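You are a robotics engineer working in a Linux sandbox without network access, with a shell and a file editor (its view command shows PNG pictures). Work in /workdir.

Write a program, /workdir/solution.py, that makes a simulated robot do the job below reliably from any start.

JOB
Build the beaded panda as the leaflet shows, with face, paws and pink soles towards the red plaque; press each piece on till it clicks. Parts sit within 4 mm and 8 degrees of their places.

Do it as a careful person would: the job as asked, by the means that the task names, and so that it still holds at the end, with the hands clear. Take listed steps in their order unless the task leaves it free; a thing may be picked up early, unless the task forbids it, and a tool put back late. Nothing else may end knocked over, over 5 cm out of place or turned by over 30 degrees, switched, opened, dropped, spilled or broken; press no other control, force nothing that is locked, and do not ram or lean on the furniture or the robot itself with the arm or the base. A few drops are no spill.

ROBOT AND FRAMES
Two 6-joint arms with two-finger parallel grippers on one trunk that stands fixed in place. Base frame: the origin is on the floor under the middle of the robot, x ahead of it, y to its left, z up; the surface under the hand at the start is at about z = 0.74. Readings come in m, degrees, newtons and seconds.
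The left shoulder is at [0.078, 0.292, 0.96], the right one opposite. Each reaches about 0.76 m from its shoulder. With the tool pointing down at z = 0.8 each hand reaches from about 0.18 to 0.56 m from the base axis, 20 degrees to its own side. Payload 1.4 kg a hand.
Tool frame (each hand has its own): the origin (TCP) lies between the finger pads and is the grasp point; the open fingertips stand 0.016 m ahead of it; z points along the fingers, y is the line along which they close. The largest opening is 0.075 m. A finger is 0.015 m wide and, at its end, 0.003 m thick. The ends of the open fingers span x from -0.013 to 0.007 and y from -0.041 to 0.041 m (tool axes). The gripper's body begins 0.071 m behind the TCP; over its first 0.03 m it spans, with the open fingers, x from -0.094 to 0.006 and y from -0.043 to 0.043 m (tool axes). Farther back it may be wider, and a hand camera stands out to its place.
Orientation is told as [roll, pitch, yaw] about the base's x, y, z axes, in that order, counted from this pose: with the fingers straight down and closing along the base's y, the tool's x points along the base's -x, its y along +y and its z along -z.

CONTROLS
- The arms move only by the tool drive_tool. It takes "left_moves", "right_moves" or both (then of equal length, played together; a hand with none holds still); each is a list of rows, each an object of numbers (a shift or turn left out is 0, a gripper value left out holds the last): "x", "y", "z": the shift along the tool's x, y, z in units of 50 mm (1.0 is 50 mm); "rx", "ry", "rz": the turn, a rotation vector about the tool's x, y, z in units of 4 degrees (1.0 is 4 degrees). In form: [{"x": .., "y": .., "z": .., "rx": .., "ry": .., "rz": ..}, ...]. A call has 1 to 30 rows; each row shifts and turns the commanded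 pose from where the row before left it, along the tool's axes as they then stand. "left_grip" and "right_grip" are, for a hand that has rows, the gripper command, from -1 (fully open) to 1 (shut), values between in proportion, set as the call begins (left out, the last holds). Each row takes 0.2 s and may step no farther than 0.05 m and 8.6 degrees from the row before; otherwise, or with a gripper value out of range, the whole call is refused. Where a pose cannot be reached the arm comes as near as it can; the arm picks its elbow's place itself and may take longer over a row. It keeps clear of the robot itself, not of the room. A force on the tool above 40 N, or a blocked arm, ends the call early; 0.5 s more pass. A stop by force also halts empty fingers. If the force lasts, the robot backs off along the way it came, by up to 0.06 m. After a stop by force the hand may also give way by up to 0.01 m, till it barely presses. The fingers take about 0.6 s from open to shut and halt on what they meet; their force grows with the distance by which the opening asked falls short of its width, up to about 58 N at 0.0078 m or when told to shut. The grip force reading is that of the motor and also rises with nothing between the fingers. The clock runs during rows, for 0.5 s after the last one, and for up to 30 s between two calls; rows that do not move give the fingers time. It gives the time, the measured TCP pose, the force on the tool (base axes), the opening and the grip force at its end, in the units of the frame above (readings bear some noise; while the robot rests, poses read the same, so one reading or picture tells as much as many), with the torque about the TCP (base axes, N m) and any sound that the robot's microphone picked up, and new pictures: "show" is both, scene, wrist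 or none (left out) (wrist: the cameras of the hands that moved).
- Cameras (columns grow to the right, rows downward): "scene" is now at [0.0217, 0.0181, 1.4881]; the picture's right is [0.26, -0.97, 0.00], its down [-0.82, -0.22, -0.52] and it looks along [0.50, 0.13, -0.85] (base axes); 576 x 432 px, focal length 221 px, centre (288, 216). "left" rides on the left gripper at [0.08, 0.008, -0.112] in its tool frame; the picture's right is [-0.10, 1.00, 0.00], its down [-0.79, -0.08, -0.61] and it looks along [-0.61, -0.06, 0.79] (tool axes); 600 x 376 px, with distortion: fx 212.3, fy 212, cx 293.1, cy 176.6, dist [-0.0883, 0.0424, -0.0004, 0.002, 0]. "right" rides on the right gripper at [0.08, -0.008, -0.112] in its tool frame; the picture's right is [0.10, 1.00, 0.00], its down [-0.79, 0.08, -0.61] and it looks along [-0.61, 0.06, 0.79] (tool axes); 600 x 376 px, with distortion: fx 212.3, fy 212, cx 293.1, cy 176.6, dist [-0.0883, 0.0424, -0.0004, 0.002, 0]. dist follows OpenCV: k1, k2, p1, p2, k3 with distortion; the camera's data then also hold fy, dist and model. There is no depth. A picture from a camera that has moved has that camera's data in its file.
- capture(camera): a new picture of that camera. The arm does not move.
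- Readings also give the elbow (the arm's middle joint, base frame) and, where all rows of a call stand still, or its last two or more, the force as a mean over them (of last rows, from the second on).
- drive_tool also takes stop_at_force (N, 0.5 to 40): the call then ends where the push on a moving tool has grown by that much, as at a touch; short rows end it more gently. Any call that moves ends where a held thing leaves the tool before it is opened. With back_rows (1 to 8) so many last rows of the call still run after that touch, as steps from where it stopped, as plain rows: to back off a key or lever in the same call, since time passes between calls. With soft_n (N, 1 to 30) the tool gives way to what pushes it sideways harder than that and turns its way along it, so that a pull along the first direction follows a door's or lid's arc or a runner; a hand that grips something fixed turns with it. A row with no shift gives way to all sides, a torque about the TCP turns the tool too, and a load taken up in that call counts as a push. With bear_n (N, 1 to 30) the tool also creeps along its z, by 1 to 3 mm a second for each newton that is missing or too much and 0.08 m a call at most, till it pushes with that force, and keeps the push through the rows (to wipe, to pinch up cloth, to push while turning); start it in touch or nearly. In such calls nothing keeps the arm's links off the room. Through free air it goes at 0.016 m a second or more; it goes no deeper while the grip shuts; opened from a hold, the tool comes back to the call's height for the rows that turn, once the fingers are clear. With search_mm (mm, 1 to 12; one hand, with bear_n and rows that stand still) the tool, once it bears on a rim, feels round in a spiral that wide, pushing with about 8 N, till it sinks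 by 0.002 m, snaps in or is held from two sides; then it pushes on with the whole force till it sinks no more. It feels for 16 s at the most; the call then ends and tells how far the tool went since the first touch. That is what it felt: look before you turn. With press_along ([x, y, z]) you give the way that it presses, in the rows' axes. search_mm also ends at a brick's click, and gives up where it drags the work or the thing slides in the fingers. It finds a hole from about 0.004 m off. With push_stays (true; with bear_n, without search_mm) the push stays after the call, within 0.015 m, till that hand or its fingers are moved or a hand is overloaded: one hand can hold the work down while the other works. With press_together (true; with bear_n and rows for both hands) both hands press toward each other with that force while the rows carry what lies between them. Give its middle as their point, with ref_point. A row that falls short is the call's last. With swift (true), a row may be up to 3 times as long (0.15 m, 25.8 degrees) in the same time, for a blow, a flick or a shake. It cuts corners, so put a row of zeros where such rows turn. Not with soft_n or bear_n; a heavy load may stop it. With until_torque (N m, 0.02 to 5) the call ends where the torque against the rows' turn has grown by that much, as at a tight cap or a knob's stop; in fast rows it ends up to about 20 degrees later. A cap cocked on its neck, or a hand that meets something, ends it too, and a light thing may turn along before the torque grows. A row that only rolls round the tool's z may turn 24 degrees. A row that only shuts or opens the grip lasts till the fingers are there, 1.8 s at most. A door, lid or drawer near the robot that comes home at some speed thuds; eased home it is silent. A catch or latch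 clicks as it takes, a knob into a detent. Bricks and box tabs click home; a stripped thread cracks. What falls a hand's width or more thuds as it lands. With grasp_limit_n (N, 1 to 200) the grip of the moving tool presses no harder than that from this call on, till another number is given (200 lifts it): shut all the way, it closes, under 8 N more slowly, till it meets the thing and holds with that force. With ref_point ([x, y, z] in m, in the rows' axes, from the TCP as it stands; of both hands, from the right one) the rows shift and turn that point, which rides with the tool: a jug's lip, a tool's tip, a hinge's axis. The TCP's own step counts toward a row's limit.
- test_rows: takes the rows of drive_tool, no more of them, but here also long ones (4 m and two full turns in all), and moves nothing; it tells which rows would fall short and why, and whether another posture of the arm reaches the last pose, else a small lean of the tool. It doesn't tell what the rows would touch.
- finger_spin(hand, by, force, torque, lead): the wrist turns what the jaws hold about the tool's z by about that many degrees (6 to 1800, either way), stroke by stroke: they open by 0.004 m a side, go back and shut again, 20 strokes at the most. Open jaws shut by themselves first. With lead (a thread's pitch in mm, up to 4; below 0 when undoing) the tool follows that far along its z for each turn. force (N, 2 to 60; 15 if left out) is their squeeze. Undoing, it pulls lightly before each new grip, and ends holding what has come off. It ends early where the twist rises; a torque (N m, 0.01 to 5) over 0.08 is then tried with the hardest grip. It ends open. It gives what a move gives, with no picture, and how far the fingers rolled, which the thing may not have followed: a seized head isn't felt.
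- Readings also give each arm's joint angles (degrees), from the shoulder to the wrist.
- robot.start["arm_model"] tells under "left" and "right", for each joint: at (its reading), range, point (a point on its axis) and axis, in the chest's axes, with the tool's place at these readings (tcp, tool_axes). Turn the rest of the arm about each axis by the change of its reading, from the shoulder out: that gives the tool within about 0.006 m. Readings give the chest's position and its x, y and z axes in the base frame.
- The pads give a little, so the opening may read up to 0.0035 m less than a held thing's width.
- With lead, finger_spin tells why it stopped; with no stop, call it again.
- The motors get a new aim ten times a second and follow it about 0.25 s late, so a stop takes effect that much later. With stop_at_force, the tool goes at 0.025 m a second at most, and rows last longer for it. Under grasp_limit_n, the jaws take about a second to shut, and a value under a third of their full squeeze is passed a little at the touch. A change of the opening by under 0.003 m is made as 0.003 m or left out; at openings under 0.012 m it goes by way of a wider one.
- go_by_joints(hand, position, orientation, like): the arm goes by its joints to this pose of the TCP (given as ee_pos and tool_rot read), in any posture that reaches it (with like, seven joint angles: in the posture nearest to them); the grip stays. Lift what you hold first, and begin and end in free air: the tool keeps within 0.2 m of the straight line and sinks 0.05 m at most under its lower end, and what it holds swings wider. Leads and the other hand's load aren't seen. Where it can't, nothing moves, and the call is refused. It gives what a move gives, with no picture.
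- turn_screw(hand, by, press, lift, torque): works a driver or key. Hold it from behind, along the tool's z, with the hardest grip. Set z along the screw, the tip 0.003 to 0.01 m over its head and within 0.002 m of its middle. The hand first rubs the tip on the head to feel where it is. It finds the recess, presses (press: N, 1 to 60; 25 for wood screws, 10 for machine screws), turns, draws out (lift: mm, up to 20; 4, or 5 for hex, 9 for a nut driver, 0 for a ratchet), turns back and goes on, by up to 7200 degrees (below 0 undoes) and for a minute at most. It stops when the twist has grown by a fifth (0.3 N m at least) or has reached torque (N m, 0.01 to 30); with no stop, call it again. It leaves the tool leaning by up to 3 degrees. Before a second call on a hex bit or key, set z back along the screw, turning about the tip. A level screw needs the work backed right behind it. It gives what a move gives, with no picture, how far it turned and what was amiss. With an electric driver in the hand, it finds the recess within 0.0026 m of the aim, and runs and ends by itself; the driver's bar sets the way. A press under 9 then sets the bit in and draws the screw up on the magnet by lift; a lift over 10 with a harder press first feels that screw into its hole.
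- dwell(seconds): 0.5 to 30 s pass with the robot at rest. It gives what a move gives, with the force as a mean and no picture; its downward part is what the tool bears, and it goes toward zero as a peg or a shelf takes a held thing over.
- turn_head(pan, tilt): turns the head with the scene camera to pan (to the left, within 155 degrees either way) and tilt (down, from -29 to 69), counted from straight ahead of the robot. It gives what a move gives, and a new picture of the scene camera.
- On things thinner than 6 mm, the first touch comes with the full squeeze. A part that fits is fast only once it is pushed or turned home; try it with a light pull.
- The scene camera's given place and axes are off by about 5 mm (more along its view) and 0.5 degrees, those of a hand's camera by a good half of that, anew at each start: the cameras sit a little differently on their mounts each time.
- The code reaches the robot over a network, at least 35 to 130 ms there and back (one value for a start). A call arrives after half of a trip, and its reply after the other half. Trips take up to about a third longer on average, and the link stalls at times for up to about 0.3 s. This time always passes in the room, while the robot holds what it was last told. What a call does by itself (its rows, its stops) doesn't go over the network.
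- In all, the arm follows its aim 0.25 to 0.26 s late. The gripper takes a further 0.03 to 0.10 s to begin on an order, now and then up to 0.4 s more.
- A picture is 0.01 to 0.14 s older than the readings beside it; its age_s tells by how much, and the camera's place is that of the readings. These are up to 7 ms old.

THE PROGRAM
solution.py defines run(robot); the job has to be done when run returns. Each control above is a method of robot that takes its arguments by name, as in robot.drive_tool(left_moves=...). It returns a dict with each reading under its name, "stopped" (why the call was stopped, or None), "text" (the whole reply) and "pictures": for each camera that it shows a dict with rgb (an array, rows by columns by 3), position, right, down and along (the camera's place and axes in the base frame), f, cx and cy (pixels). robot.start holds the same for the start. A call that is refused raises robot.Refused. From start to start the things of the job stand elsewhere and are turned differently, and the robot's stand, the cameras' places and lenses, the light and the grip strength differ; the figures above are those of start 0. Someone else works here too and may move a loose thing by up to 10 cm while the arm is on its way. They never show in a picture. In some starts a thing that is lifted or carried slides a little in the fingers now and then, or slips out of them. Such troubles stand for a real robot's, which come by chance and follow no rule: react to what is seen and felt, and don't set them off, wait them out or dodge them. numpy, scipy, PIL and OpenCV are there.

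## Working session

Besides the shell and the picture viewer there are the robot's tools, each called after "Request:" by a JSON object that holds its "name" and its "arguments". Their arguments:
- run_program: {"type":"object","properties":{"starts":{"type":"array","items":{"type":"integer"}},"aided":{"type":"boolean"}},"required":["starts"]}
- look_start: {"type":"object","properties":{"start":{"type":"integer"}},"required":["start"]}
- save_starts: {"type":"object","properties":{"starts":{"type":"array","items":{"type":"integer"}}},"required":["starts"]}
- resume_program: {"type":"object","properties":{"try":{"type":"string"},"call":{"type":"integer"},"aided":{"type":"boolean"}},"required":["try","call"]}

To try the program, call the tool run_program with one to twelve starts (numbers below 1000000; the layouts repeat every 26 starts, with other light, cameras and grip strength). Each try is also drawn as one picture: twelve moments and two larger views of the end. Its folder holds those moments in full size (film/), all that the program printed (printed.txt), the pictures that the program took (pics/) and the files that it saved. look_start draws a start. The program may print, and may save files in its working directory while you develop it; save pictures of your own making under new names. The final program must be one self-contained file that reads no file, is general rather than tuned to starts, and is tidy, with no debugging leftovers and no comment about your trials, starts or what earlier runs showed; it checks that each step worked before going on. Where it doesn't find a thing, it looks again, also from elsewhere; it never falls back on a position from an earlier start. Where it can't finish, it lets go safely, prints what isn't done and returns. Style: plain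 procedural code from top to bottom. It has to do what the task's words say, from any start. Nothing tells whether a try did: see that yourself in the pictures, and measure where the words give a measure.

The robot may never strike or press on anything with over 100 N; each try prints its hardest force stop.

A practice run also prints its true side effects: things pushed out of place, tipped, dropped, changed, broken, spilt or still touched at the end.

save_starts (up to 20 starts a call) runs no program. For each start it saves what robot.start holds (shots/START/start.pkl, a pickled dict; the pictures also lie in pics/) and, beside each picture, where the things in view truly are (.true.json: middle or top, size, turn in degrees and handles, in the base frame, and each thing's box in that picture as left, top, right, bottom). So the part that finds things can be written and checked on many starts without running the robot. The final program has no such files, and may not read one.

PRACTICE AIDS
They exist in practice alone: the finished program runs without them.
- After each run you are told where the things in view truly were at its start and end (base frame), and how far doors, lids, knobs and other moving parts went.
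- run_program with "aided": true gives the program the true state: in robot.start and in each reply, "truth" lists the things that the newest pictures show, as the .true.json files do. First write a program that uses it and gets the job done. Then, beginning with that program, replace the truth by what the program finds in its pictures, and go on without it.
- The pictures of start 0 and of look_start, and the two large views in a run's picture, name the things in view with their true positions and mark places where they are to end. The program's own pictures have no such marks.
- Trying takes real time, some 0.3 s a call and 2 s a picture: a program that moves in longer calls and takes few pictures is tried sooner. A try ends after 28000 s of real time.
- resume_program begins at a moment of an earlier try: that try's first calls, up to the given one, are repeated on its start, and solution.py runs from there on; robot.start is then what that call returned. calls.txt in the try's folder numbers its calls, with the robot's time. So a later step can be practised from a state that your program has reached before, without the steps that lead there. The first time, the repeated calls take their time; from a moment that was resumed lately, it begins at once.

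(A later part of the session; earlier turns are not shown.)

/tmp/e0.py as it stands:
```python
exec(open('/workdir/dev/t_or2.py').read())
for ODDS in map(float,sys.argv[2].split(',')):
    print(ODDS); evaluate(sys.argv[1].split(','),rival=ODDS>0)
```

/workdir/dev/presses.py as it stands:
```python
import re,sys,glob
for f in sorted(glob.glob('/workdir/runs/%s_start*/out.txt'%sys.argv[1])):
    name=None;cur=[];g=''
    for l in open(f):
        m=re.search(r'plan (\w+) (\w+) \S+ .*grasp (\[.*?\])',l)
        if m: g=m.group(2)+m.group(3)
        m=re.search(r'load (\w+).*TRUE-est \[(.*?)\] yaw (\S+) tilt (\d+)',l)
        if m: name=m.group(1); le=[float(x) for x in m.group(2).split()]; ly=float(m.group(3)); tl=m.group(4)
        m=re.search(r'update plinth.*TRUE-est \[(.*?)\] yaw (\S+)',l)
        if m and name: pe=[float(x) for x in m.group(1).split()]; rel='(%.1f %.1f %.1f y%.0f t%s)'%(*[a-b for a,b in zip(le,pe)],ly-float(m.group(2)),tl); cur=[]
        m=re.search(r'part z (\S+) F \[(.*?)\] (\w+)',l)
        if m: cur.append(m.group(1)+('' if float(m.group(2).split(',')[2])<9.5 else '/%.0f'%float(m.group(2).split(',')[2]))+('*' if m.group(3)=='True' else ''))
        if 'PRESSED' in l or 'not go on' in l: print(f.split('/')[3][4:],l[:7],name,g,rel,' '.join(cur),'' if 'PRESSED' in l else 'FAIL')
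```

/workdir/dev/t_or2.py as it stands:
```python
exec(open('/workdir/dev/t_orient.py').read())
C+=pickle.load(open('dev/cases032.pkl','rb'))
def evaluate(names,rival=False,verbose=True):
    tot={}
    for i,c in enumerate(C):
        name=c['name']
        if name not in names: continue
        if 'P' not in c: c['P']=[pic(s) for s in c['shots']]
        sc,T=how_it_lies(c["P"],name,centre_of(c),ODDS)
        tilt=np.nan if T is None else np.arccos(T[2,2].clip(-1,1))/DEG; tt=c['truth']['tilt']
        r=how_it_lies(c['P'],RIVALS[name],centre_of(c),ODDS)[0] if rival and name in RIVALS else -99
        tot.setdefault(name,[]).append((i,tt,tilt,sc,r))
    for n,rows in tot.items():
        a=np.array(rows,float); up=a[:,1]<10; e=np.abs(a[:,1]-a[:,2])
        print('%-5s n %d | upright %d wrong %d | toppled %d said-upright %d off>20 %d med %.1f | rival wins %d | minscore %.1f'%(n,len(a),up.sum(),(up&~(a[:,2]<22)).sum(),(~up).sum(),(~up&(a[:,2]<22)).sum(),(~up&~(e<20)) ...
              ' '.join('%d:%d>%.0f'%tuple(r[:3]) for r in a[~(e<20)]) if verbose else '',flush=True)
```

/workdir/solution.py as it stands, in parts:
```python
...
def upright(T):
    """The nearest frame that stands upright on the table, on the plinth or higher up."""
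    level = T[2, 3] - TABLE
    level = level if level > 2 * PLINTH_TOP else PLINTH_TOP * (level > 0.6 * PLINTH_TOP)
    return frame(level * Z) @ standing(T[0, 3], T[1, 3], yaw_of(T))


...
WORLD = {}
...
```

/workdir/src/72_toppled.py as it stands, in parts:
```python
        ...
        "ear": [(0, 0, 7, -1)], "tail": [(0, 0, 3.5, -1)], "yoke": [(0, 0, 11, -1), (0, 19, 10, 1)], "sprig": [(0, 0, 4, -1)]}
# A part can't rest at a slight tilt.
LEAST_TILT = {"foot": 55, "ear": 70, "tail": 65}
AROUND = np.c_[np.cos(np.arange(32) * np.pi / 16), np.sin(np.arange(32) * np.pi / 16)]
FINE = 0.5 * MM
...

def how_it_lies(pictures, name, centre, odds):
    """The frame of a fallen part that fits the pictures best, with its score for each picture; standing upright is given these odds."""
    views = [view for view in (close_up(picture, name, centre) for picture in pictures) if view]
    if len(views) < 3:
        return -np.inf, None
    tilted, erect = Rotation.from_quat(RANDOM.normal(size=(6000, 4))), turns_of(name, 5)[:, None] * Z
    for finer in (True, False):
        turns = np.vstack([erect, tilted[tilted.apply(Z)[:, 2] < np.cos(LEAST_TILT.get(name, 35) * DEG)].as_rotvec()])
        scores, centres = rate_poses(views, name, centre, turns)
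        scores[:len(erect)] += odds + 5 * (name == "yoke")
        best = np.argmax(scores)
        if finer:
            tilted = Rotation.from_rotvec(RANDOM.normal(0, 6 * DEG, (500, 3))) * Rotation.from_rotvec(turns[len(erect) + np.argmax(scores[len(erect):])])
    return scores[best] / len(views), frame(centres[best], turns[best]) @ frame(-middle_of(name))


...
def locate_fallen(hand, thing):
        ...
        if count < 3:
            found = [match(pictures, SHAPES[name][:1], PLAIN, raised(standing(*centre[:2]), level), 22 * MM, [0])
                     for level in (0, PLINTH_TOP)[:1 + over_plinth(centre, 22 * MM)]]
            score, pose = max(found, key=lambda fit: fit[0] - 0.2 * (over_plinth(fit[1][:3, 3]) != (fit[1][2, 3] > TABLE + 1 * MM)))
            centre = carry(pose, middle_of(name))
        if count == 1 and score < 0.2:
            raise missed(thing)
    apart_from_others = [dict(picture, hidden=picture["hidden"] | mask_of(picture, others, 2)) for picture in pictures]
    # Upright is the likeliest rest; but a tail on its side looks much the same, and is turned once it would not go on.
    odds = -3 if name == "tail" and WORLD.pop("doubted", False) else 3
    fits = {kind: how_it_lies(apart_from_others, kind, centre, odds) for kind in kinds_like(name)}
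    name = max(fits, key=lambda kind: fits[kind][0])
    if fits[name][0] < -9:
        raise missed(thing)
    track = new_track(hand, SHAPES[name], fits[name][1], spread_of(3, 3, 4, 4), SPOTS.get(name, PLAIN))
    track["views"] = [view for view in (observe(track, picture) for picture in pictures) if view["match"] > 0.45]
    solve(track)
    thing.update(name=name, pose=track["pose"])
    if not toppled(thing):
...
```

```bash
cd /workdir && (OMP_NUM_THREADS=1 python /tmp/e0.py foot 5,7 >/tmp/o1 2>&1 &  OMP_NUM_THREADS=1 python /tmp/e0.py ear 5,7 >/tmp/o2 2>&1; wait); cat /tmp/o1 /tmp/o2
```

```text
5.0
foot  n 61 | upright 32 wrong 3 | toppled 29 said-upright 2 off>20 3 med 2.8 | rival wins 1 | minscore -13.1 27:70>90 59:80>0 71:80>0 132:0>82 162:0>nan 237:0>78
7.0
foot  n 61 | upright 32 wrong 1 | toppled 29 said-upright 3 off>20 3 med 3.8 | rival wins 1 | minscore -12.9 59:80>0 71:80>0 162:0>nan 209:113>0
5.0
ear   n 45 | upright 26 wrong 0 | toppled 19 said-upright 1 off>20 1 med 2.9 | rival wins 2 | minscore -7.1 188:162>0
7.0
ear   n 45 | upright 26 wrong 0 | toppled 19 said-upright 2 off>20 2 med 2.1 | rival wins 1 | minscore -7.1 166:85>0 188:162>0
```

```bash
cd /workdir && cat > /tmp/ed.py <<'E'
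exec(open('dev/ed.py').read())
sub('72','''# A part can't rest at a slight tilt.
LEAST_TILT = {"foot": 55, "ear": 70, "tail": 65}
''','''# The least tilt at which a part can rest other than upright, and the odds that it stands upright.
RESTS = {"body": (35, 3), "head": (35, 3), "foot": (55, 5), "ear": (70, 5), "tail": (65, 3), "yoke": (35, 8), "sprig": (35, 3)}
''')
sub('72','''centre, odds):
    """The frame of a fallen part that fits the pictures best, with its score for each picture; standing upright is given these odds."""''','''centre, doubted):
    """The frame of a fallen part that fits the pictures best, with its score for each picture that shows it."""''')
sub('72','LEAST_TILT.get(name, 35)','RESTS[name][0]')
sub('72','''odds + 5 * (name == "yoke")''','''-3 if doubted else RESTS[name][1]''')
sub('72','''    # Upright is the likeliest rest; but a tail on its side looks much the same, and is turned once it would not go on.
    odds = -3 if name == "tail" and WORLD.pop("doubted", False) else 3
''','''    # A tail on its side looks much like an upright one; one that would not go on is taken to lie.
    doubted = name == "tail" and WORLD.pop("doubted", False)
''')
sub('72','centre, odds) for','centre, doubted) for')
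E
python /tmp/ed.py; sed -i 's/,ODDS)/,ODDS<0)/g' dev/t_or2.py;  OMP_NUM_THREADS=1 python /tmp/e0.py tail 3; cat src/*.py dev/aid.py > solution.py; cp -r src dev/src_033; sed -n 60,215p src/60_scene.py
```

```text
3.0
tail  n 30 | upright 5 wrong 1 | toppled 25 said-upright 10 off>20 10 med 11.9 | rival wins 1 | minscore -1.7 2:73>0 7:75>0 10:94>0 16:79>0 36:71>0 38:71>0 50:71>0 53:79>0 77:79>0 84:111>0 183:0>nan
            "table": coarse & np.all(np.abs(smooth - ground) < [0.07, 0.25, 0.45], -1) & ~(clipped & (wood > 0.9))}
    return dict(picture, rgb=rgb, f=2 * picture["f"], fy=2 * picture.get("fy", picture["f"]), cx=2 * picture["cx"] + 0.5,
                cy=2 * picture["cy"] + 0.5, slack=0, hidden=cv2.resize(picture["hidden"].astype(np.uint8), rgb.shape[1::-1]) > 0,
                maps={colour: like.astype(np.float32) for colour, like in maps.items()})


def from_above(picture, image, height=0.0, outside=0.0):
    """An image as seen from above, on the grid, as if it lay at this height over the table."""
    ahead = carry(np.linalg.inv(picture["camera"]), SPOTS_OF_TABLE + height * Z)
    uv = np.where(ahead[..., 2:] > 0.5 * np.linalg.norm(ahead, axis=-1, keepdims=True), pixels(picture, ahead), -9).astype(np.float32)
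    return cv2.remap(image.astype(np.float32), uv[..., 0], uv[..., 1], cv2.INTER_LINEAR, borderValue=outside)


def blobs(picture, colour, radius, height, table, count):
    """Where round patches of this colour and about this radius lie on the table, the likeliest first."""
    like = from_above(picture, picture["maps"][colour] * ~picture["hidden"], height)
    size = radius / CELL
    response = cv2.GaussianBlur(like, (0, 0), 0.6 * size) - cv2.GaussianBlur(like, (0, 0), 1.2 * size)
    around = cv2.GaussianBlur(table, (0, 0), 0.8 * size + 8)
    peaks = (response == ndimage.maximum_filter(response, int(size) * 2 + 1)) & (response > 0.07) & (around > 0.25) & WORK_AREA
    return SPOTS_OF_TABLE[peaks][np.argsort(-(response * np.minimum(around, 0.5))[peaks])[:count]]


def mask_of(picture, shape, margin):
    seen = moved(np.linalg.inv(picture["camera"]), shape)
    return cv2.dilate(stencil(picture["hidden"].shape, [pixels(picture, piece) for piece, _ in seen]), disc(margin)) > 0


def refined(picture, shape, name, spot, reach):
    spots = SPOTS.get(name, PLAIN)
    pose = match([picture], shape, spots, standing(*spot[:2]), reach, turns_of(name, 15))[1]
    return match([picture], shape, spots, pose, 6 * MM, np.arange(-9, 10, 3) * DEG if name in SYMMETRY else [0])


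def find_base(picture, table):
    """The score and frame of the plinth, with what is built on it so far."""
    spots = list(blobs(picture, "wood", 65 * MM, 20 * MM, table, 3)) + [WORLD[key][:3, 3] for key in ("base",) if key in WORLD]
    found = [refined(picture, WORLD["built"], "plinth", spot, 60 * MM) for spot in spots]
    found = [(score, pose) for score, pose in found if pose[0, 3] < 0.71]
    return max(found, key=lambda pair: pair[0] - 2 * max(pair[1][0, 3] - 0.64, 0), default=(0, None))


def new_thing(name, pose, scores, **notes):
    """A thing is known once a hand has seen it closely, and kept if it is to stay listed when the scene camera misses it."""
    return dict({"name": name, "pose": pose, "seen": pose, "scores": scores, "misses": 0, "known": False, "kept": False,
                 "shunned": None}, **notes)


def over_plinth(point, margin=0):
    return np.all(np.abs(carry(np.linalg.inv(WORLD["base"]), point)[:2]) < np.array([70, 60]) * MM + margin)


def find_stalk(picture, table):
    """A fallen stalk. From one side it may look the same standing and lying, on the plinth or beside it, so the best place of each is given."""
    spots, things = blobs(picture, "green", 6 * MM, 5 * MM, table, 6), []
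    for name in ("standing stalk", "lying stalk"):
        beside = [refined(picture, loose_shape(name), name, spot, 60 * MM) for spot in spots]
        on = [match([picture], loose_shape(name), PLAIN, raised(WORLD["base"], PLINTH_TOP), 70 * MM, turns_of(name, 15))]
        for fits in (beside, [fit for fit in on if over_plinth(fit[1][:3, 3])]):
            things += [new_thing(name, pose, {name: score}) for score, pose in sorted(fits, key=lambda fit: -fit[0])[:1] if score > 0.3]
    return things


def find_parts(picture, table):
    """The loose parts in a picture; where two would take the same place, the better match wins."""
    found = []
    for colour, radius, height, names in (("wood", 27, 25, ["stalk"]), ("black", 25, 10, ["yoke"]), ("white", 27, 25, ["body", "head"]),
                                          ("green", 14, 8, ["sprig"]), ("soled", 11, 9, ["foot", "ear"]), ("white", 10, 9, ["tail"])):
        for spot in blobs(picture, colour, radius * MM, height * MM, table, 2 * len(names) + (5 if radius < 12 else 1)):
            fits = {name: refined(picture, loose_shape(name), name, spot, 14 * MM) for name in names}
            name = max(fits, key=lambda name: fits[name][0])
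            mask = mask_of(picture, moved(fits[name][1], loose_shape(name)), 0)
            ring = (cv2.dilate(mask.astype(np.uint8), disc(9)) > cv2.dilate(mask.astype(np.uint8), disc(4))) & ~picture["hidden"]
            alone = ramp(picture["maps"]["table"][ring].sum() / (ring.sum() + 1), 0.2, 0.8)
            scores = {name: score * alone for name, (score, _) in fits.items()}
            found.append((scores[name] * mask.sum() ** 0.15, mask, new_thing(name, fits[name][1], scores)))
    things, taken = [], picture["hidden"].copy()
    for _, mask, thing in sorted(found, key=lambda entry: -entry[0]):
        if thing["scores"][thing["name"]] > 0.25 and taken[mask].mean() < 0.5:
            things.append(thing)
            taken |= mask
    return things


def stalk_is_missing():
    placed = any(thing["name"] in STALKS and thing["known"] and thing["kept"] for thing in WORLD["things"])
    return "stalk" in WORLD["fallen"] & dict(WORLD["steps"]).keys() and not placed


def apart(A, B):
    return np.linalg.norm(A[:2, 3] - B[:2, 3])


def same_place(old, thing):
    twins = old["name"] in STALKS and (abs(old["seen"][2, 3] - thing["seen"][2, 3]) > 10 * MM or (old["name"] in LYING) != (thing["name"] in LYING))
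    return apart(old["seen"], thing["seen"]) < (25 if old["kept"] else 7) * MM and (old["known"] or not twins)


def shape_of(thing):
    return moved(thing["pose"], loose_shape(thing["name"]))


def clutter(picture, table):
    """A cautious height for whatever else stands on the table: the broader it looks, the taller it may be."""
    shapes = [shape_of(dict(thing, pose=thing["seen"])) for thing in WORLD["things"]
              if thing["known"] or thing["kept"] or max(thing["scores"].values()) > 0.45]
    explained = from_above(picture, mask_of(picture, sum(shapes, moved(WORLD["base_seen"], WORLD["built"])), 7)) > 0.3
    other = (table < 0.5) & ~explained & (np.cumsum(table > 0.5, 0) > 10) & (np.abs(SPOTS_OF_TABLE[..., 1]) < 0.62)
    other = cv2.morphologyEx(cv2.morphologyEx(other.astype(np.uint8), cv2.MORPH_OPEN, disc(2)), cv2.MORPH_CLOSE, disc(3))
    return TABLE + np.minimum(22 * MM + 2 * CELL * ndimage.distance_transform_edt(other), 0.28) * other


def chart(without=None, base=True):
    """Height maps of everything on the table, but for one loose thing or the plinth."""
    shapes = [shape_of(thing) for thing in WORLD["things"] if thing is not without] + [moved(WORLD["base"], WORLD["built"])] * base
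    return relief(cloud(sum(shapes, []), 2.5 * MM), WORLD["clutter"])


def update_maps():
    """Hands travel above the height of the loose parts, since these may be moved at any time."""
    WORLD["maps"] = chart()
    WORLD["airways"] = np.maximum(WORLD["maps"] + 6 * MM, TABLE + 48 * MM)


def survey():
    """Finds the plinth and the loose parts in a picture of the table; a closer look at a thing holds while it stays put."""
    picture = WORLD["robot"].capture(camera="scene")["pictures"]["scene"]
    picture = wide_view(dict(picture, camera=camera_of(picture), hidden=np.zeros(picture["rgb"].shape[:2], bool)))
    table = from_above(picture, picture["maps"]["table"])
    score, seen = find_base(picture, table)
    if score < 0.3:
        raise Trouble("the plinth is not in sight")
    before = WORLD["base_seen"]
    if before is None or apart(before, seen) > 7 * MM or abs(np.sin(yaw_of(before) - yaw_of(seen))) > np.sin(7 * DEG):
        WORLD.update(base=seen, base_seen=seen, base_known=False)
    picture["hidden"] = mask_of(picture, moved(seen, WORLD["built"]), 2)
    things, olds = find_parts(picture, table) + (find_stalk(picture, table) if stalk_is_missing() else []), WORLD["things"]
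    for thing in things:
        thing.update(next((old for old in olds if (old["known"] or old["kept"] or old["misses"]) and same_place(old, thing)), {}))
    things += [old for old in olds if (old["kept"] or picture["hidden"][mask_of(picture, shape_of(old), 0)].mean() > 0.25)
               and all(apart(old["seen"], thing["seen"]) > 25 * MM for thing in things)]
    tabletop = (table > 0.5) | (from_above(picture, picture["hidden"]) > 0.5)
    WORLD.update(things=things, tabletop=cv2.morphologyEx(tabletop.astype(np.uint8), cv2.MORPH_CLOSE, disc(25)) > 0)
    WORLD["clutter"] = clutter(picture, table)
    update_maps()


def merit(thing, name):
    """How likely a thing is this part."""
    if thing["known"]:
        return 2.0 * (part_of(thing["name"]) == name) - 0.6 * thing["misses"]
    score = max((score for kind, score in thing["scores"].items() if part_of(kind) == name), default=0)
    return score + 0.5 * (score - thing["scores"].get(kinds_like(name)[-1], score)) - 0.3 * thing["misses"]
```

```bash
cd /workdir && grep -l "left the tool" runs/030_*/out.txt; grep -h RESULT runs/030_*/out.txt | cut -c1-60; python -c "
import ast;ast.parse(open('solution.py').read())"
```

```text
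runs/030_start38/out.txt
runs/030_start40/out.txt
runs/030_start42/out.txt
runs/030_start46/out.txt
1731.3 RESULT FAIL body 0.5/0 foot 1.0/4 BAD foot 44.1/4 BAD
2532.8 RESULT ok body 0.2/-0 foot 1.8/2 foot 1.2/-2 tail 1.7
1150.3 RESULT FAIL body 0.9/0 BAD foot 44.6/0 foot 0.8/0 tai
1313.3 RESULT ok body 0.7/0 foot 1.8/-4 foot 1.1/-2 tail uns
1643.7 RESULT ok body 0.8/-0 foot 1.1/-1 foot 1.3/-5 tail 2.
1121.9 RESULT ok body 0.6/0 foot 1.7/-2 foot 1.4/-1 tail 1.3
1232.5 RESULT ok body 0.4/0 foot 1.5/-3 foot 1.7/2 tail 1.9/
1533.7 RESULT ok body 0.4/0 foot 0.7/2 foot 0.4/-2 tail unse
1053.0 RESULT FAIL body 0.6/0 BAD foot 43.9/0 foot 1.1/0 tai
1328.1 RESULT ok body 0.2/-0 foot 1.2/1 foot 1.3/0 tail 1.7/
1776.5 RESULT ok body 0.7/0 foot 1.1/-2 foot 1.6/1 tail 1.4/
1406.9 RESULT FAIL body 0.4/-0 BAD foot 44.1/-4 foot 0.8/-4 
```

Request:
{"name": "run_program", "arguments": {"starts": [38,40,50,51,52,53,54,55,56,57,58,59], "aided": true}}

```text
start 38: the program ran to its end; ended at 1475 s after 1018 calls; force stops 0; side effects: none; picture: runs/033_start38/film.png
truly, at the start (base frame, m): panda plinth middle [0.535, 0.13, 0.757], turned -90.0 degrees; panda body middle [0.427, 0.258, 0.769], turned 74.0 degrees; panda shoulder yoke middle [0.546, -0.03, 0.753], turned 65.0 degrees; panda head middle [0.635, 0.269, 0.765], turned -146.0 degrees; panda ear middle [0.339, 0.091, 0.749], turned -38.0 degrees; panda foot middle [0.409, 0.077, 0.751], turned -109.0 degrees; panda ear middle [0.642, -0.039, 0.749], turned -139.0 degrees; panda foot middle [0.35, 0.141, 0.751], turned -31.0 degrees; panda tail middle [0.42, 0.159, 0.749], turned -172.0 degrees; bamboo stalk middle [0.408, -0.054, 0.808], turned -68.0 degrees; bamboo sprig middle [0.526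, -0.149, 0.753], turned 165.0 degrees; stalk holder middle [0.408, -0.054, 0.755], turned -68.0 degrees
truly, at the end (base frame, m): panda plinth middle [0.541, 0.142, 0.757], turned -31.0 degrees; panda body middle [0.531, 0.15, 0.791], turned 42.0 degrees; panda shoulder yoke middle [0.527, 0.143, 0.826], turned -30.0 degrees; panda head middle [0.53, 0.148, 0.857], turned -29.0 degrees; panda ear middle [0.517, 0.158, 0.884], turned -70.0 degrees; panda foot middle [0.492, 0.128, 0.773], turned -32.0 degrees; panda ear middle [0.546, 0.142, 0.884], turned -172.0 degrees; panda foot middle [0.53, 0.105, 0.773], turned -32.0 degrees; panda tail middle [0.552, 0.185, 0.771], turned 170.0 degrees; bamboo stalk middle [0.577, 0.106, 0.824], turned -122.0 degrees; bamboo sprig middle [0.571, 0.103, 0.891], turned -157.0 degrees
The panda is built.

start 40: the program ran to its end; ended at 1210 s after 793 calls; force stops 0; side effects: none; picture: runs/033_start40/film.png
truly, at the start (base frame, m): panda plinth middle [0.452, 0.019, 0.757], turned -135.0 degrees; panda body middle [0.536, 0.284, 0.769], turned 81.0 degrees; panda shoulder yoke middle [0.359, -0.261, 0.753], turned -1.0 degrees; panda head middle [0.424, 0.272, 0.765], turned -53.0 degrees; panda ear middle [0.626, 0.149, 0.749], turned -80.0 degrees; panda foot middle [0.249, -0.034, 0.751], turned 17.0 degrees; panda ear middle [0.595, -0.013, 0.749], turned 63.0 degrees; panda foot middle [0.329, -0.11, 0.751], turned -140.0 degrees; panda tail middle [0.521, -0.121, 0.749], turned -135.0 degrees; bamboo stalk middle [0.408, -0.171, 0.808], turned -71.0 degrees; bamboo sprig middle [0.299, 0.032, 0.753], turned -80.0 degrees; stalk holder middle [0.408, -0.171, 0.755], turned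 -71.0 degrees
truly, at the end (base frame, m): panda plinth middle [0.45, 0.02, 0.757], turned -135.0 degrees; panda body middle [0.46, 0.027, 0.791], turned -54.0 degrees; panda shoulder yoke middle [0.454, 0.034, 0.826], turned -136.0 degrees; panda head middle [0.458, 0.029, 0.857], turned -135.0 degrees; panda ear middle [0.472, 0.039, 0.883], turned 160.0 degrees; panda foot middle [0.448, 0.071, 0.773], turned -140.0 degrees; panda ear middle [0.449, 0.016, 0.884], turned 16.0 degrees; panda foot middle [0.417, 0.04, 0.773], turned -142.0 degrees; panda tail middle [0.488, -0.001, 0.771], turned 89.0 degrees; bamboo stalk middle [0.406, -0.006, 0.824], turned 135.0 degrees; bamboo sprig middle [0.401, -0.011, 0.891], turned -135.0 degrees; stalk holder middle [0.405, -0.171, 0.755], turned -71.0 degrees
The panda is built.

start 50: the program ran to its end; ended at 1525 s after 1012 calls; force stops 0; side effects: none; picture: runs/033_start50/film.png
truly, at the start (base frame, m): panda plinth middle [0.559, 0.094, 0.757], turned -33.0 degrees; panda body middle [0.29, 0.125, 0.769], turned -2.0 degrees; panda shoulder yoke middle [0.458, -0.301, 0.753], turned 103.0 degrees; panda head middle [0.555, 0.29, 0.765], turned -119.0 degrees; panda ear middle [0.397, 0.074, 0.749], turned 78.0 degrees; panda foot middle [0.32, 0.208, 0.751], turned 39.0 degrees; panda ear middle [0.374, 0.018, 0.749], turned -156.0 degrees; panda foot middle [0.412, 0.251, 0.751], turned 166.0 degrees; panda tail middle [0.623, -0.096, 0.749], turned 16.0 degrees; bamboo stalk middle [0.422, -0.101, 0.808], turned -65.0 degrees; bamboo sprig middle [0.536, -0.201, 0.753], turned -25.0 degrees; stalk holder middle [0.422, -0.101, 0.755], turned -65.0 degrees
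truly, at the end (base frame, m): panda plinth middle [0.539, 0.096, 0.757], turned -33.0 degrees; panda body middle [0.53, 0.104, 0.791], turned -35.0 degrees; panda shoulder yoke middle [0.525, 0.097, 0.826], turned -33.0 degrees; panda head middle [0.529, 0.102, 0.857], turned -34.0 degrees; panda ear middle [0.517, 0.113, 0.884], turned 43.0 degrees; panda foot middle [0.527, 0.06, 0.773], turned -34.0 degrees; panda ear middle [0.545, 0.095, 0.883], turned 171.0 degrees; panda foot middle [0.49, 0.084, 0.773], turned -33.0 degrees; bamboo stalk middle [0.574, 0.058, 0.824], turned -123.0 degrees; bamboo sprig middle [0.58, 0.055, 0.891], turned -34.0 degrees
the foot has been moved
no clear way for the left hand
The panda is built.

start 51: the program ran to its end; ended at 1294 s after 891 calls; force stops 0; side effects: none; picture: runs/033_start51/film.png
truly, at the start (base frame, m): panda plinth middle [0.539, 0.075, 0.757], turned -82.0 degrees; panda body middle [0.412, 0.268, 0.769], turned 30.0 degrees; panda shoulder yoke middle [0.474, -0.084, 0.753], turned 0.0 degrees; panda head middle [0.547, 0.245, 0.765], turned 152.0 degrees; panda ear middle [0.436, 0.153, 0.749], turned 120.0 degrees; panda foot middle [0.393, 0.064, 0.751], turned -124.0 degrees; panda ear middle [0.402, -0.03, 0.749], turned 156.0 degrees; panda foot middle [0.577, 0.342, 0.751], turned 170.0 degrees; panda tail middle [0.592, -0.035, 0.749], turned -111.0 degrees; bamboo stalk middle [0.627, -0.176, 0.808], turned -54.0 degrees; bamboo sprig middle [0.322, -0.056, 0.753], turned -153.0 degrees; stalk holder middle [0.627, -0.176, 0.755], turned -54.0 degrees
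truly, at the end (base frame, m): panda plinth middle [0.526, 0.103, 0.757], turned -22.0 degrees; panda body middle [0.515, 0.109, 0.791], turned 8.0 degrees; panda shoulder yoke middle [0.512, 0.101, 0.826], turned -22.0 degrees; panda head middle [0.515, 0.107, 0.857], turned -24.0 degrees; panda ear middle [0.502, 0.116, 0.884], turned 98.0 degrees; panda foot middle [0.522, 0.065, 0.773], turned -23.0 degrees; panda ear middle [0.532, 0.103, 0.883], turned 134.0 degrees; panda foot middle [0.481, 0.081, 0.773], turned -26.0 degrees; panda tail middle [0.53, 0.147, 0.771], turned 167.0 degrees; bamboo stalk middle [0.568, 0.073, 0.824], turned -82.0 degrees; bamboo sprig middle [0.575, 0.071, 0.891], turned -21.0 degrees
The panda is built.

start 52: the program ran to its end; ended at 1549 s after 1097 calls; force stops 0; side effects: none; picture: runs/033_start52/film.png
truly, at the start (base frame, m): panda plinth middle [0.444, 0.237, 0.757], turned 14.0 degrees; panda body middle [0.576, 0.165, 0.769], turned -11.0 degrees; panda shoulder yoke middle [0.575, -0.123, 0.753], turned 78.0 degrees; panda head middle [0.59, 0.33, 0.765], turned -121.0 degrees; panda ear middle [0.574, -0.017, 0.749], turned -149.0 degrees; panda foot middle [0.399, 0.076, 0.751], turned -150.0 degrees; panda ear middle [0.509, -0.204, 0.749], turned 151.0 degrees; panda foot middle [0.3, 0.157, 0.751], turned -66.0 degrees; panda tail middle [0.444, 0.385, 0.749], turned -59.0 degrees; bamboo stalk middle [0.393, -0.114, 0.808], turned -60.0 degrees; bamboo sprig middle [0.502, 0.038, 0.753], turned -152.0 degrees; stalk holder middle [0.393, -0.114, 0.755], turned -60.0 degrees
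truly, at the end (base frame, m): panda plinth middle [0.442, 0.238, 0.757], turned 14.0 degrees; panda body middle [0.43, 0.237, 0.791], turned 2.0 degrees; panda shoulder yoke middle [0.433, 0.229, 0.826], turned 15.0 degrees; panda head middle [0.431, 0.235, 0.857], turned 16.0 degrees; panda ear middle [0.446, 0.242, 0.884], turned -119.0 degrees; panda foot middle [0.418, 0.194, 0.773], turned 13.0 degrees; panda ear middle [0.414, 0.233, 0.883], turned 166.0 degrees; panda foot middle [0.461, 0.205, 0.773], turned 15.0 degrees; panda tail middle [0.421, 0.277, 0.771], turned -49.0 degrees; bamboo stalk middle [0.494, 0.239, 0.824], turned -76.0 degrees; bamboo sprig middle [0.489, 0.244, 0.891], turned 135.0 degrees
the body is not where it seemed to be
the tail does not go on
The panda is built.

start 53: the program ran to its end; ended at 1485 s after 982 calls; force stops 1, the hardest at 40 N; side effects: none; picture: runs/033_start53/film.png
truly, at the start (base frame, m): panda plinth middle [0.501, 0.023, 0.757], turned -102.0 degrees; panda body middle [0.435, 0.267, 0.769], turned -144.0 degrees; panda shoulder yoke middle [0.436, -0.264, 0.753], turned -73.0 degrees; panda head middle [0.31, 0.105, 0.765], turned 94.0 degrees; panda ear middle [0.399, -0.094, 0.749], turned -117.0 degrees; panda foot middle [0.559, 0.246, 0.751], turned 98.0 degrees; panda ear middle [0.442, -0.114, 0.749], turned -171.0 degrees; panda foot middle [0.372, 0.052, 0.751], turned 175.0 degrees; panda tail middle [0.445, -0.174, 0.749], turned 118.0 degrees; bamboo stalk middle [0.35, -0.19, 0.808], turned -95.0 degrees; bamboo sprig middle [0.323, 0.201, 0.753], turned 154.0 degrees; stalk holder middle [0.35, -0.19, 0.755], turned -95.0 degrees; sample sign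 middle [0.665, 0.298, 0.757], turned -84.0 degrees
truly, at the end (base frame, m): panda plinth middle [0.477, 0.093, 0.757], turned -101.0 degrees; panda body middle [0.482, 0.104, 0.791], turned 116.0 degrees; panda shoulder yoke middle [0.473, 0.106, 0.826], turned -100.0 degrees; panda head middle [0.479, 0.105, 0.857], turned -101.0 degrees; panda ear middle [0.478, 0.088, 0.883], turned 143.0 degrees; panda foot middle [0.439, 0.09, 0.773], turned -99.0 degrees; panda ear middle [0.485, 0.121, 0.883], turned 104.0 degrees; panda foot middle [0.447, 0.133, 0.773], turned -97.0 degrees; panda tail middle [0.521, 0.097, 0.771], turned 47.0 degrees; bamboo stalk middle [0.456, 0.046, 0.824], turned 170.0 degrees; bamboo sprig middle [0.451, 0.051, 0.891], turned 135.0 degrees; stalk holder middle [0.348, -0.19, 0.755], turned -95.0 degrees
stopped in row 3 (left hand): the force on the tool passed its limit at 40 N (the readings are from after the stop); the commanded pose is now the measured one
The panda is built.

start 54: the program ran to its end; ended at 1469 s after 1031 calls; force stops 0; side effects: none; picture: runs/033_start54/film.png
truly, at the start (base frame, m): panda plinth middle [0.558, 0.17, 0.757], turned -133.0 degrees; panda body middle [0.497, 0.377, 0.769], turned -39.0 degrees; panda shoulder yoke middle [0.258, 0.087, 0.753], turned -131.0 degrees; panda head middle [0.392, 0.264, 0.765], turned -47.0 degrees; panda ear middle [0.533, 0.03, 0.749], turned 18.0 degrees; panda foot middle [0.316, 0.241, 0.751], turned 118.0 degrees; panda ear middle [0.565, -0.028, 0.749], turned 149.0 degrees; panda foot middle [0.483, 0.043, 0.751], turned 5.0 degrees; panda tail middle [0.331, 0.087, 0.749], turned -22.0 degrees; bamboo stalk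 middle [0.497, -0.093, 0.808], turned -112.0 degrees; bamboo sprig middle [0.406, -0.037, 0.753], turned 36.0 degrees; stalk holder middle [0.497, -0.093, 0.755], turned -112.0 degrees
truly, at the end (base frame, m): panda plinth middle [0.516, 0.174, 0.757], turned -134.0 degrees; panda body middle [0.526, 0.181, 0.791], turned -171.0 degrees; panda shoulder yoke middle [0.52, 0.187, 0.826], turned -133.0 degrees; panda head middle [0.524, 0.183, 0.857], turned -134.0 degrees; panda ear middle [0.514, 0.17, 0.883], turned -83.0 degrees; panda foot middle [0.482, 0.192, 0.773], turned -134.0 degrees; panda ear middle [0.537, 0.193, 0.883], turned -106.0 degrees; panda foot middle [0.513, 0.224, 0.773], turned -135.0 degrees; panda tail middle [0.555, 0.153, 0.771], turned -123.0 degrees; bamboo stalk middle [0.473, 0.146, 0.824], turned 1.0 degrees; bamboo sprig middle [0.468, 0.141, 0.891], turned -133.0 degrees
The panda is built.

start 55: the program ran to its end; ended at 1440 s after 1002 calls; force stops 0; side effects: none; picture: runs/033_start55/film.png
truly, at the start (base frame, m): panda plinth middle [0.406, 0.11, 0.757], turned -76.0 degrees; panda body middle [0.497, 0.302, 0.769], turned -43.0 degrees; panda shoulder yoke middle [0.488, -0.019, 0.753], turned 179.0 degrees; panda head middle [0.238, 0.224, 0.765], turned 4.0 degrees; panda ear middle [0.567, 0.1, 0.749], turned 109.0 degrees; panda foot middle [0.297, -0.017, 0.751], turned -22.0 degrees; panda ear middle [0.226, -0.139, 0.749], turned -58.0 degrees; panda foot middle [0.35, -0.068, 0.751], turned 146.0 degrees; panda tail middle [0.311, 0.271, 0.749], turned 78.0 degrees; bamboo stalk middle [0.45, -0.125, 0.808], turned -56.0 degrees; bamboo sprig middle [0.352, -0.154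, 0.753], turned -73.0 degrees; stalk holder middle [0.45, -0.125, 0.755], turned -56.0 degrees; sample sign middle [0.615, 0.398, 0.757], turned -84.0 degrees
truly, at the end (base frame, m): panda plinth middle [0.404, 0.11, 0.757], turned -76.0 degrees; panda body middle [0.403, 0.122, 0.791], turned -117.0 degrees; panda shoulder yoke middle [0.395, 0.12, 0.826], turned -76.0 degrees; panda head middle [0.401, 0.121, 0.857], turned -78.0 degrees; panda ear middle [0.407, 0.105, 0.883], turned 35.0 degrees; panda foot middle [0.371, 0.091, 0.773], turned -77.0 degrees; panda ear middle [0.4, 0.137, 0.884], turned -177.0 degrees; panda foot middle [0.36, 0.134, 0.773], turned -76.0 degrees; panda tail middle [0.443, 0.131, 0.771], turned 2.0 degrees; bamboo stalk middle [0.404, 0.058, 0.824], turned -165.0 degrees; bamboo sprig middle [0.398, 0.06, 0.891], turned 166.0 degrees
the foot does not go on
the stalk has slid in the fingers
The panda is built.

start 56: the program ran to its end; ended at 1753 s after 1197 calls; force stops 0; side effects: none; picture: runs/033_start56/film.png
truly, at the start (base frame, m): panda plinth middle [0.468, 0.047, 0.757], turned 16.0 degrees; panda body middle [0.277, 0.127, 0.769], turned 34.0 degrees; panda shoulder yoke middle [0.478, -0.229, 0.753], turned -92.0 degrees; panda head middle [0.547, 0.354, 0.765], turned 30.0 degrees; panda ear middle [0.573, 0.176, 0.749], turned -96.0 degrees; panda foot middle [0.518, 0.175, 0.751], turned -59.0 degrees; panda ear middle [0.226, -0.076, 0.749], turned 134.0 degrees; panda foot middle [0.204, 0.186, 0.751], turned 72.0 degrees; panda tail middle [0.435, 0.24, 0.749], turned -105.0 degrees; bamboo stalk middle [0.493, -0.106, 0.808], turned -107.0 degrees; bamboo sprig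 middle [0.382, -0.162, 0.753], turned -61.0 degrees; stalk holder middle [0.493, -0.106, 0.755], turned -107.0 degrees; sample sign middle [0.615, 0.398, 0.757], turned -84.0 degrees; leaflet middle [0.704, -0.019, 0.873], turned -92.0 degrees
truly, at the end (base frame, m): panda plinth middle [0.466, 0.046, 0.757], turned 18.0 degrees; panda body middle [0.454, 0.044, 0.791], turned 52.0 degrees; panda shoulder yoke middle [0.457, 0.036, 0.826], turned 18.0 degrees; panda head middle [0.454, 0.041, 0.857], turned 16.0 degrees; panda ear middle [0.468, 0.048, 0.884], turned -78.0 degrees; panda foot middle [0.445, 0.0, 0.773], turned 15.0 degrees; panda ear middle [0.436, 0.039, 0.883], turned -173.0 degrees; panda foot middle [0.487, 0.014, 0.773], turned 21.0 degrees; panda tail middle [0.441, 0.082, 0.771], turned -87.0 degrees; bamboo stalk middle [0.517, 0.05, 0.824], turned -162.0 degrees; bamboo sprig middle [0.515, 0.043, 0.891], turned -103.0 degrees
stopped in row 1 (left hand): the held thing left the tool; the commanded pose is now the measured one
The panda is built.

start 57: the program ran to its end; ended at 1702 s after 1144 calls; force stops 0; side effects: none; picture: runs/033_start57/film.png
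truly, at the start (base frame, m): panda plinth middle [0.477, 0.048, 0.757], turned -90.0 degrees; panda body middle [0.35, 0.118, 0.769], turned -116.0 degrees; panda shoulder yoke middle [0.59, -0.188, 0.753], turned 55.0 degrees; panda head middle [0.511, 0.215, 0.765], turned 179.0 degrees; panda ear middle [0.557, -0.285, 0.749], turned 86.0 degrees; panda foot middle [0.271, -0.027, 0.751], turned -96.0 degrees; panda ear middle [0.368, -0.021, 0.749], turned -65.0 degrees; panda foot middle [0.579, -0.086, 0.751], turned 35.0 degrees; panda tail middle [0.498, -0.253, 0.749], turned -143.0 degrees; bamboo stalk middle [0.45, -0.11, 0.808], turned -79.0 degrees; bamboo sprig middle [0.618, 0.006, 0.753], turned -135.0 degrees; stalk holder middle [0.45, -0.11, 0.755], turned -79.0 degrees; sample sign middle [0.665, 0.298, 0.757], turned -84.0 degrees
truly, at the end (base frame, m): panda plinth middle [0.474, 0.048, 0.757], turned -90.0 degrees; panda body middle [0.476, 0.06, 0.791], turned 154.0 degrees; panda shoulder yoke middle [0.468, 0.06, 0.826], turned -91.0 degrees; panda head middle [0.474, 0.06, 0.857], turned -88.0 degrees; panda ear middle [0.477, 0.045, 0.884], turned 10.0 degrees; panda foot middle [0.438, 0.082, 0.773], turned -94.0 degrees; panda ear middle [0.476, 0.078, 0.883], turned -155.0 degrees; panda foot middle [0.437, 0.038, 0.773], turned -93.0 degrees; panda tail middle [0.517, 0.059, 0.771], turned 157.0 degrees; bamboo stalk middle [0.462, -0.002, 0.824], turned 179.0 degrees; bamboo sprig middle [0.462, -0.009, 0.891], turned -90.0 degrees
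the head is not where it seemed to be
the head is not where it seemed to be
the head is not where it seemed to be
The panda is built.

start 58: the program ran to its end; ended at 1307 s after 871 calls; force stops 0; side effects: none; picture: runs/033_start58/film.png
truly, at the start (base frame, m): panda plinth middle [0.561, 0.109, 0.757], turned -94.0 degrees; panda body middle [0.364, 0.296, 0.769], turned -135.0 degrees; panda shoulder yoke middle [0.412, 0.08, 0.753], turned 127.0 degrees; panda head middle [0.551, 0.386, 0.765], turned -74.0 degrees; panda ear middle [0.435, -0.177, 0.749], turned 156.0 degrees; panda foot middle [0.605, 0.256, 0.751], turned 100.0 degrees; panda ear middle [0.407, -0.007, 0.749], turned 31.0 degrees; panda foot middle [0.301, -0.06, 0.751], turned -7.0 degrees; panda tail middle [0.422, 0.202, 0.749], turned 145.0 degrees; bamboo stalk middle [0.47, -0.105, 0.808], turned -62.0 degrees; bamboo sprig middle [0.56, -0.017, 0.753], turned 30.0 degrees; stalk holder middle [0.47, -0.105, 0.755], turned -62.0 degrees
truly, at the end (base frame, m): panda plinth middle [0.539, 0.153, 0.757], turned -32.0 degrees; panda body middle [0.53, 0.161, 0.791], turned -166.0 degrees; panda shoulder yoke middle [0.525, 0.154, 0.826], turned -33.0 degrees; panda head middle [0.529, 0.159, 0.857], turned -31.0 degrees; panda ear middle [0.544, 0.153, 0.884], turned 170.0 degrees; panda foot middle [0.528, 0.117, 0.773], turned -35.0 degrees; panda ear middle [0.516, 0.17, 0.883], turned -1.0 degrees; panda foot middle [0.491, 0.14, 0.773], turned -32.0 degrees; bamboo stalk middle [0.575, 0.116, 0.824], turned -1.0 degrees; bamboo sprig middle [0.581, 0.113, 0.891], turned -32.0 degrees
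no clear way for the left hand
no clear way for the left hand
The panda is built.

start 59: the program ran to its end; ended at 1203 s after 799 calls; force stops 0; side effects: none; picture: runs/033_start59/film.png
truly, at the start (base frame, m): panda plinth middle [0.509, 0.072, 0.757], turned 86.0 degrees; panda body middle [0.446, 0.226, 0.769], turned -19.0 degrees; panda shoulder yoke middle [0.329, -0.121, 0.753], turned -56.0 degrees; panda head middle [0.3, 0.227, 0.765], turned 95.0 degrees; panda ear middle [0.369, -0.233, 0.749], turned -178.0 degrees; panda foot middle [0.34, 0.095, 0.751], turned 8.0 degrees; panda ear middle [0.293, -0.035, 0.749], turned 32.0 degrees; panda foot middle [0.417, -0.035, 0.751], turned -83.0 degrees; panda tail middle [0.416, 0.142, 0.749], turned -174.0 degrees; bamboo stalk middle [0.458, -0.138, 0.808], turned -56.0 degrees; bamboo sprig middle [0.539, -0.108, 0.753], turned -6.0 degrees; stalk holder middle [0.458, -0.138, 0.755], turned -56.0 degrees; sample sign middle [0.615, 0.298, 0.757], turned -84.0 degrees
truly, at the end (base frame, m): panda plinth middle [0.512, 0.057, 0.757], turned -2.0 degrees; panda body middle [0.5, 0.059, 0.791], turned -21.0 degrees; panda shoulder yoke middle [0.5, 0.051, 0.826], turned -2.0 degrees; panda head middle [0.5, 0.057, 0.857], turned -1.0 degrees; panda ear middle [0.517, 0.06, 0.883], turned -166.0 degrees; panda foot middle [0.477, 0.021, 0.773], turned -1.0 degrees; panda ear middle [0.484, 0.06, 0.884], turned 32.0 degrees; panda foot middle [0.521, 0.02, 0.773], turned -3.0 degrees; panda tail middle [0.501, 0.1, 0.771], turned -179.0 degrees; bamboo stalk middle [0.562, 0.043, 0.824], turned -91.0 degrees; bamboo sprig middle [0.569, 0.043, 0.891], turned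 -2.0 degrees
the tail has been moved
The panda is built.
```

```bash
cd /workdir; grep -H RESULT runs/033_*/out.txt | sed -e 's/runs.033_//' -e 's/.out.txt://' | cut -c1-200; python dev/presses.py 033 | grep -E "foot|FAIL" | cut -c1-150
```

```text
start381471.4 RESULT ok body 0.8/-0 foot 1.1/-1 foot 0.7/-1 tail 1.6/0 yoke 0.8/1 head 0.7/2 ear 0.7/0 ear 1.6/0 stalk 0.9/-0 sprig 0.5/-6
start401206.0 RESULT ok body 0.1/0 foot 0.8/-5 foot 1.0/-7 tail 2.3/0 yoke 1.0/-1 head 0.5/0 ear 0.3/-0 ear 1.5/0 stalk 0.6/-0 sprig 0.3/0
start501521.6 RESULT ok body 0.2/0 foot 1.4/0 foot 1.4/-1 tail unseen yoke 0.6/0 head 0.8/-1 ear 1.9/0 ear 0.8/0 stalk 0.2/0 sprig 1.1/-1
start511290.4 RESULT ok body 0.7/-0 foot 0.9/-4 foot 1.4/-1 tail 1.9/-0 yoke 0.8/0 head 0.8/-2 ear 2.5/0 ear 0.7/0 stalk 0.9/-0 sprig 1.8/1
start521544.4 RESULT ok body 0.1/0 foot 1.1/-1 foot 1.5/1 tail 1.5/0 yoke 1.1/1 head 0.6/2 ear 0.7/0 ear 1.6/0 stalk 1.6/0 sprig 1.9/1
start531480.7 RESULT ok body 0.8/0 foot 1.0/4 foot 1.3/2 tail 1.6/0 yoke 0.5/1 head 0.7/0 ear 0.6/0 ear 0.4/-0 stalk 1.4/0 sprig 0.9/-4
start541465.4 RESULT ok body 0.3/0 foot 1.1/-1 foot 1.2/0 tail 1.4/0 yoke 0.7/1 head 0.7/0 ear 0.8/0 ear 1.0/0 stalk 1.5/0 sprig 1.4/1
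start551436.2 RESULT ok body 0.1/0 foot 1.1/0 foot 1.5/-1 tail 1.5/0 yoke 0.5/0 head 1.0/-2 ear 2.0/0 ear 0.7/-0 stalk 0.6/0 sprig 0.8/2
start561748.6 RESULT ok body 0.2/-0 foot 0.8/-3 foot 1.1/3 tail 2.1/0 yoke 0.7/0 head 1.3/-2 ear 1.8/0 ear 2.9/0 stalk 1.1/0 sprig 1.1/-1
start571697.7 RESULT ok body 0.0/-0 foot 2.0/-4 foot 1.0/-3 tail 1.4/0 yoke 0.7/-1 head 0.8/2 ear 1.2/-0 ear 2.6/0 stalk 1.0/-0 sprig 1.1/0
start581302.8 RESULT ok body 0.1/0 foot 1.6/0 foot 1.7/-3 tail 0.7/-0 yoke 0.6/-1 head 0.4/1 ear 0.6/-0 ear 1.0/-0 stalk 0.7/-0 sprig 1.4/0
start591198.4 RESULT ok body 0.4/0 foot 0.8/1 foot 1.4/-1 tail 1.5/-0 yoke 0.6/0 head 0.7/1 ear 1.6/-0 ear 1.2/0 stalk 0.9/0 sprig 1.4/0
start38  335.3  foot left[-18.9  40. ] (1.2 -0.1 -0.9 y-1 t1) -0.1 -2.3/12 -3.0/10* 
start38  554.7  foot right[59.7 40. ] (0.2 -3.3 -1.5 y0 t0) -1.3 -1.1 -2.2* 
start40  219.8  foot left[-48.5  30. ] (-0.3 0.0 -3.3 y-7 t1) 0.1 -1.2 -2.1* 
start40  450.7  foot left[46. 40.] (-2.8 -2.3 -1.8 y-5 t1) 0.2 -0.5 -1.5* 
start50  407.0  foot left[-102.4   30. ] (0.1 -1.9 -1.4 y-0 t1) 1.1 -1.4/10 -2.4* 
start50  512.2  foot right[120.2  40. ] (-0.2 -1.5 -2.2 y0 t0) -0.7 -1.6 -2.4* 
start51  464.8  foot right[-32.  30.] (0.6 -0.2 -1.6 y-0 t1) -0.3 -1.4 -2.1* 
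start51  573.5  foot left[69.3 10. ] (2.1 -2.7 1.2 y-5 t0) 2.3 1.0/11 -0.3/12* 
start52  330.4  foot left[-139.6    0. ] (-0.9 -0.2 -1.8 y-0 t0) 2.3 1.2 -0.6/14* 
start52  424.7  foot left[-74.4  20. ] (-0.1 1.8 -2.3 y-1 t1) 1.5 0.5/11 -1.0/15* 
start52  615.6  tail left[90.  0.] (-1.0 0.0 -1.0 y-1 t0)  FAIL
start53  410.9  foot left[-93.9  40. ] (-1.4 1.7 -1.4 y3 t0) 0.3 -0.6/10 -1.6/10* 
start53  596.9  foot left[-90.  40.] (-1.0 -0.1 -0.4 y1 t0) 0.7 -0.2 -1.4* 
start54  382.3  foot left[45.4 40. ] (-1.6 -0.1 -2.3 y-2 t0) -0.6 -1.6 -3.2* 
start54  574.0  foot left[43.3 40. ] (-1.3 0.9 -2.2 y0 t0) -0.5 -1.8 -1.3 -2.8* 
start55  275.4  foot right[69.4 40. ] (0.3 -1.9 2.0 y-1 t0) 0.0 -1.0 -2.0* 
start55  529.1  foot left[-121.4   30. ] (-1.3 2.2 -2.3 y1 t0)  FAIL
start55  650.7  foot right[-44.1  30. ] (0.1 -1.5 1.1 y-0 t0) 1.1 -0.0 -1.3/11* 
start56  583.2  foot right[34.9 30. ] (-4.7 -0.4 -3.0 y-3 t1) 0.5 -0.6/12 -2.0/12* 
start56  970.3  foot left[-76.9  10. ] (0.5 -1.6 -5.2 y3 t1) 2.7 1.1/13 0.2/13* 
start57  369.8  foot right[88.3 40. ] (-0.7 -4.2 -0.2 y-3 t1) 0.2 -0.7 -2.3* 
start57  578.6  foot right[48.9 40. ] (1.7 -2.7 2.9 y-2 t0) -0.1 -0.9 -1.9* 
start58  339.5  foot right[85. 40.] (-1.3 2.3 -0.5 y-0 t0) 0.5 0.4 -1.3* 
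start58  538.6  foot left[-138.   40.] (1.0 2.2 -2.1 y-4 t0) -1.1 -3.8 -3.4 -4.6* 
start59  341.6  foot right[ 8.7 40. ] (-1.4 0.8 -2.4 y-1 t1) 0.9 -0.6 -1.6* 
start59  491.5  foot left[-99.2  10. ] (-0.6 2.3 -1.3 y2 t1) 1.5 0.2/12 -0.9/15* 
```

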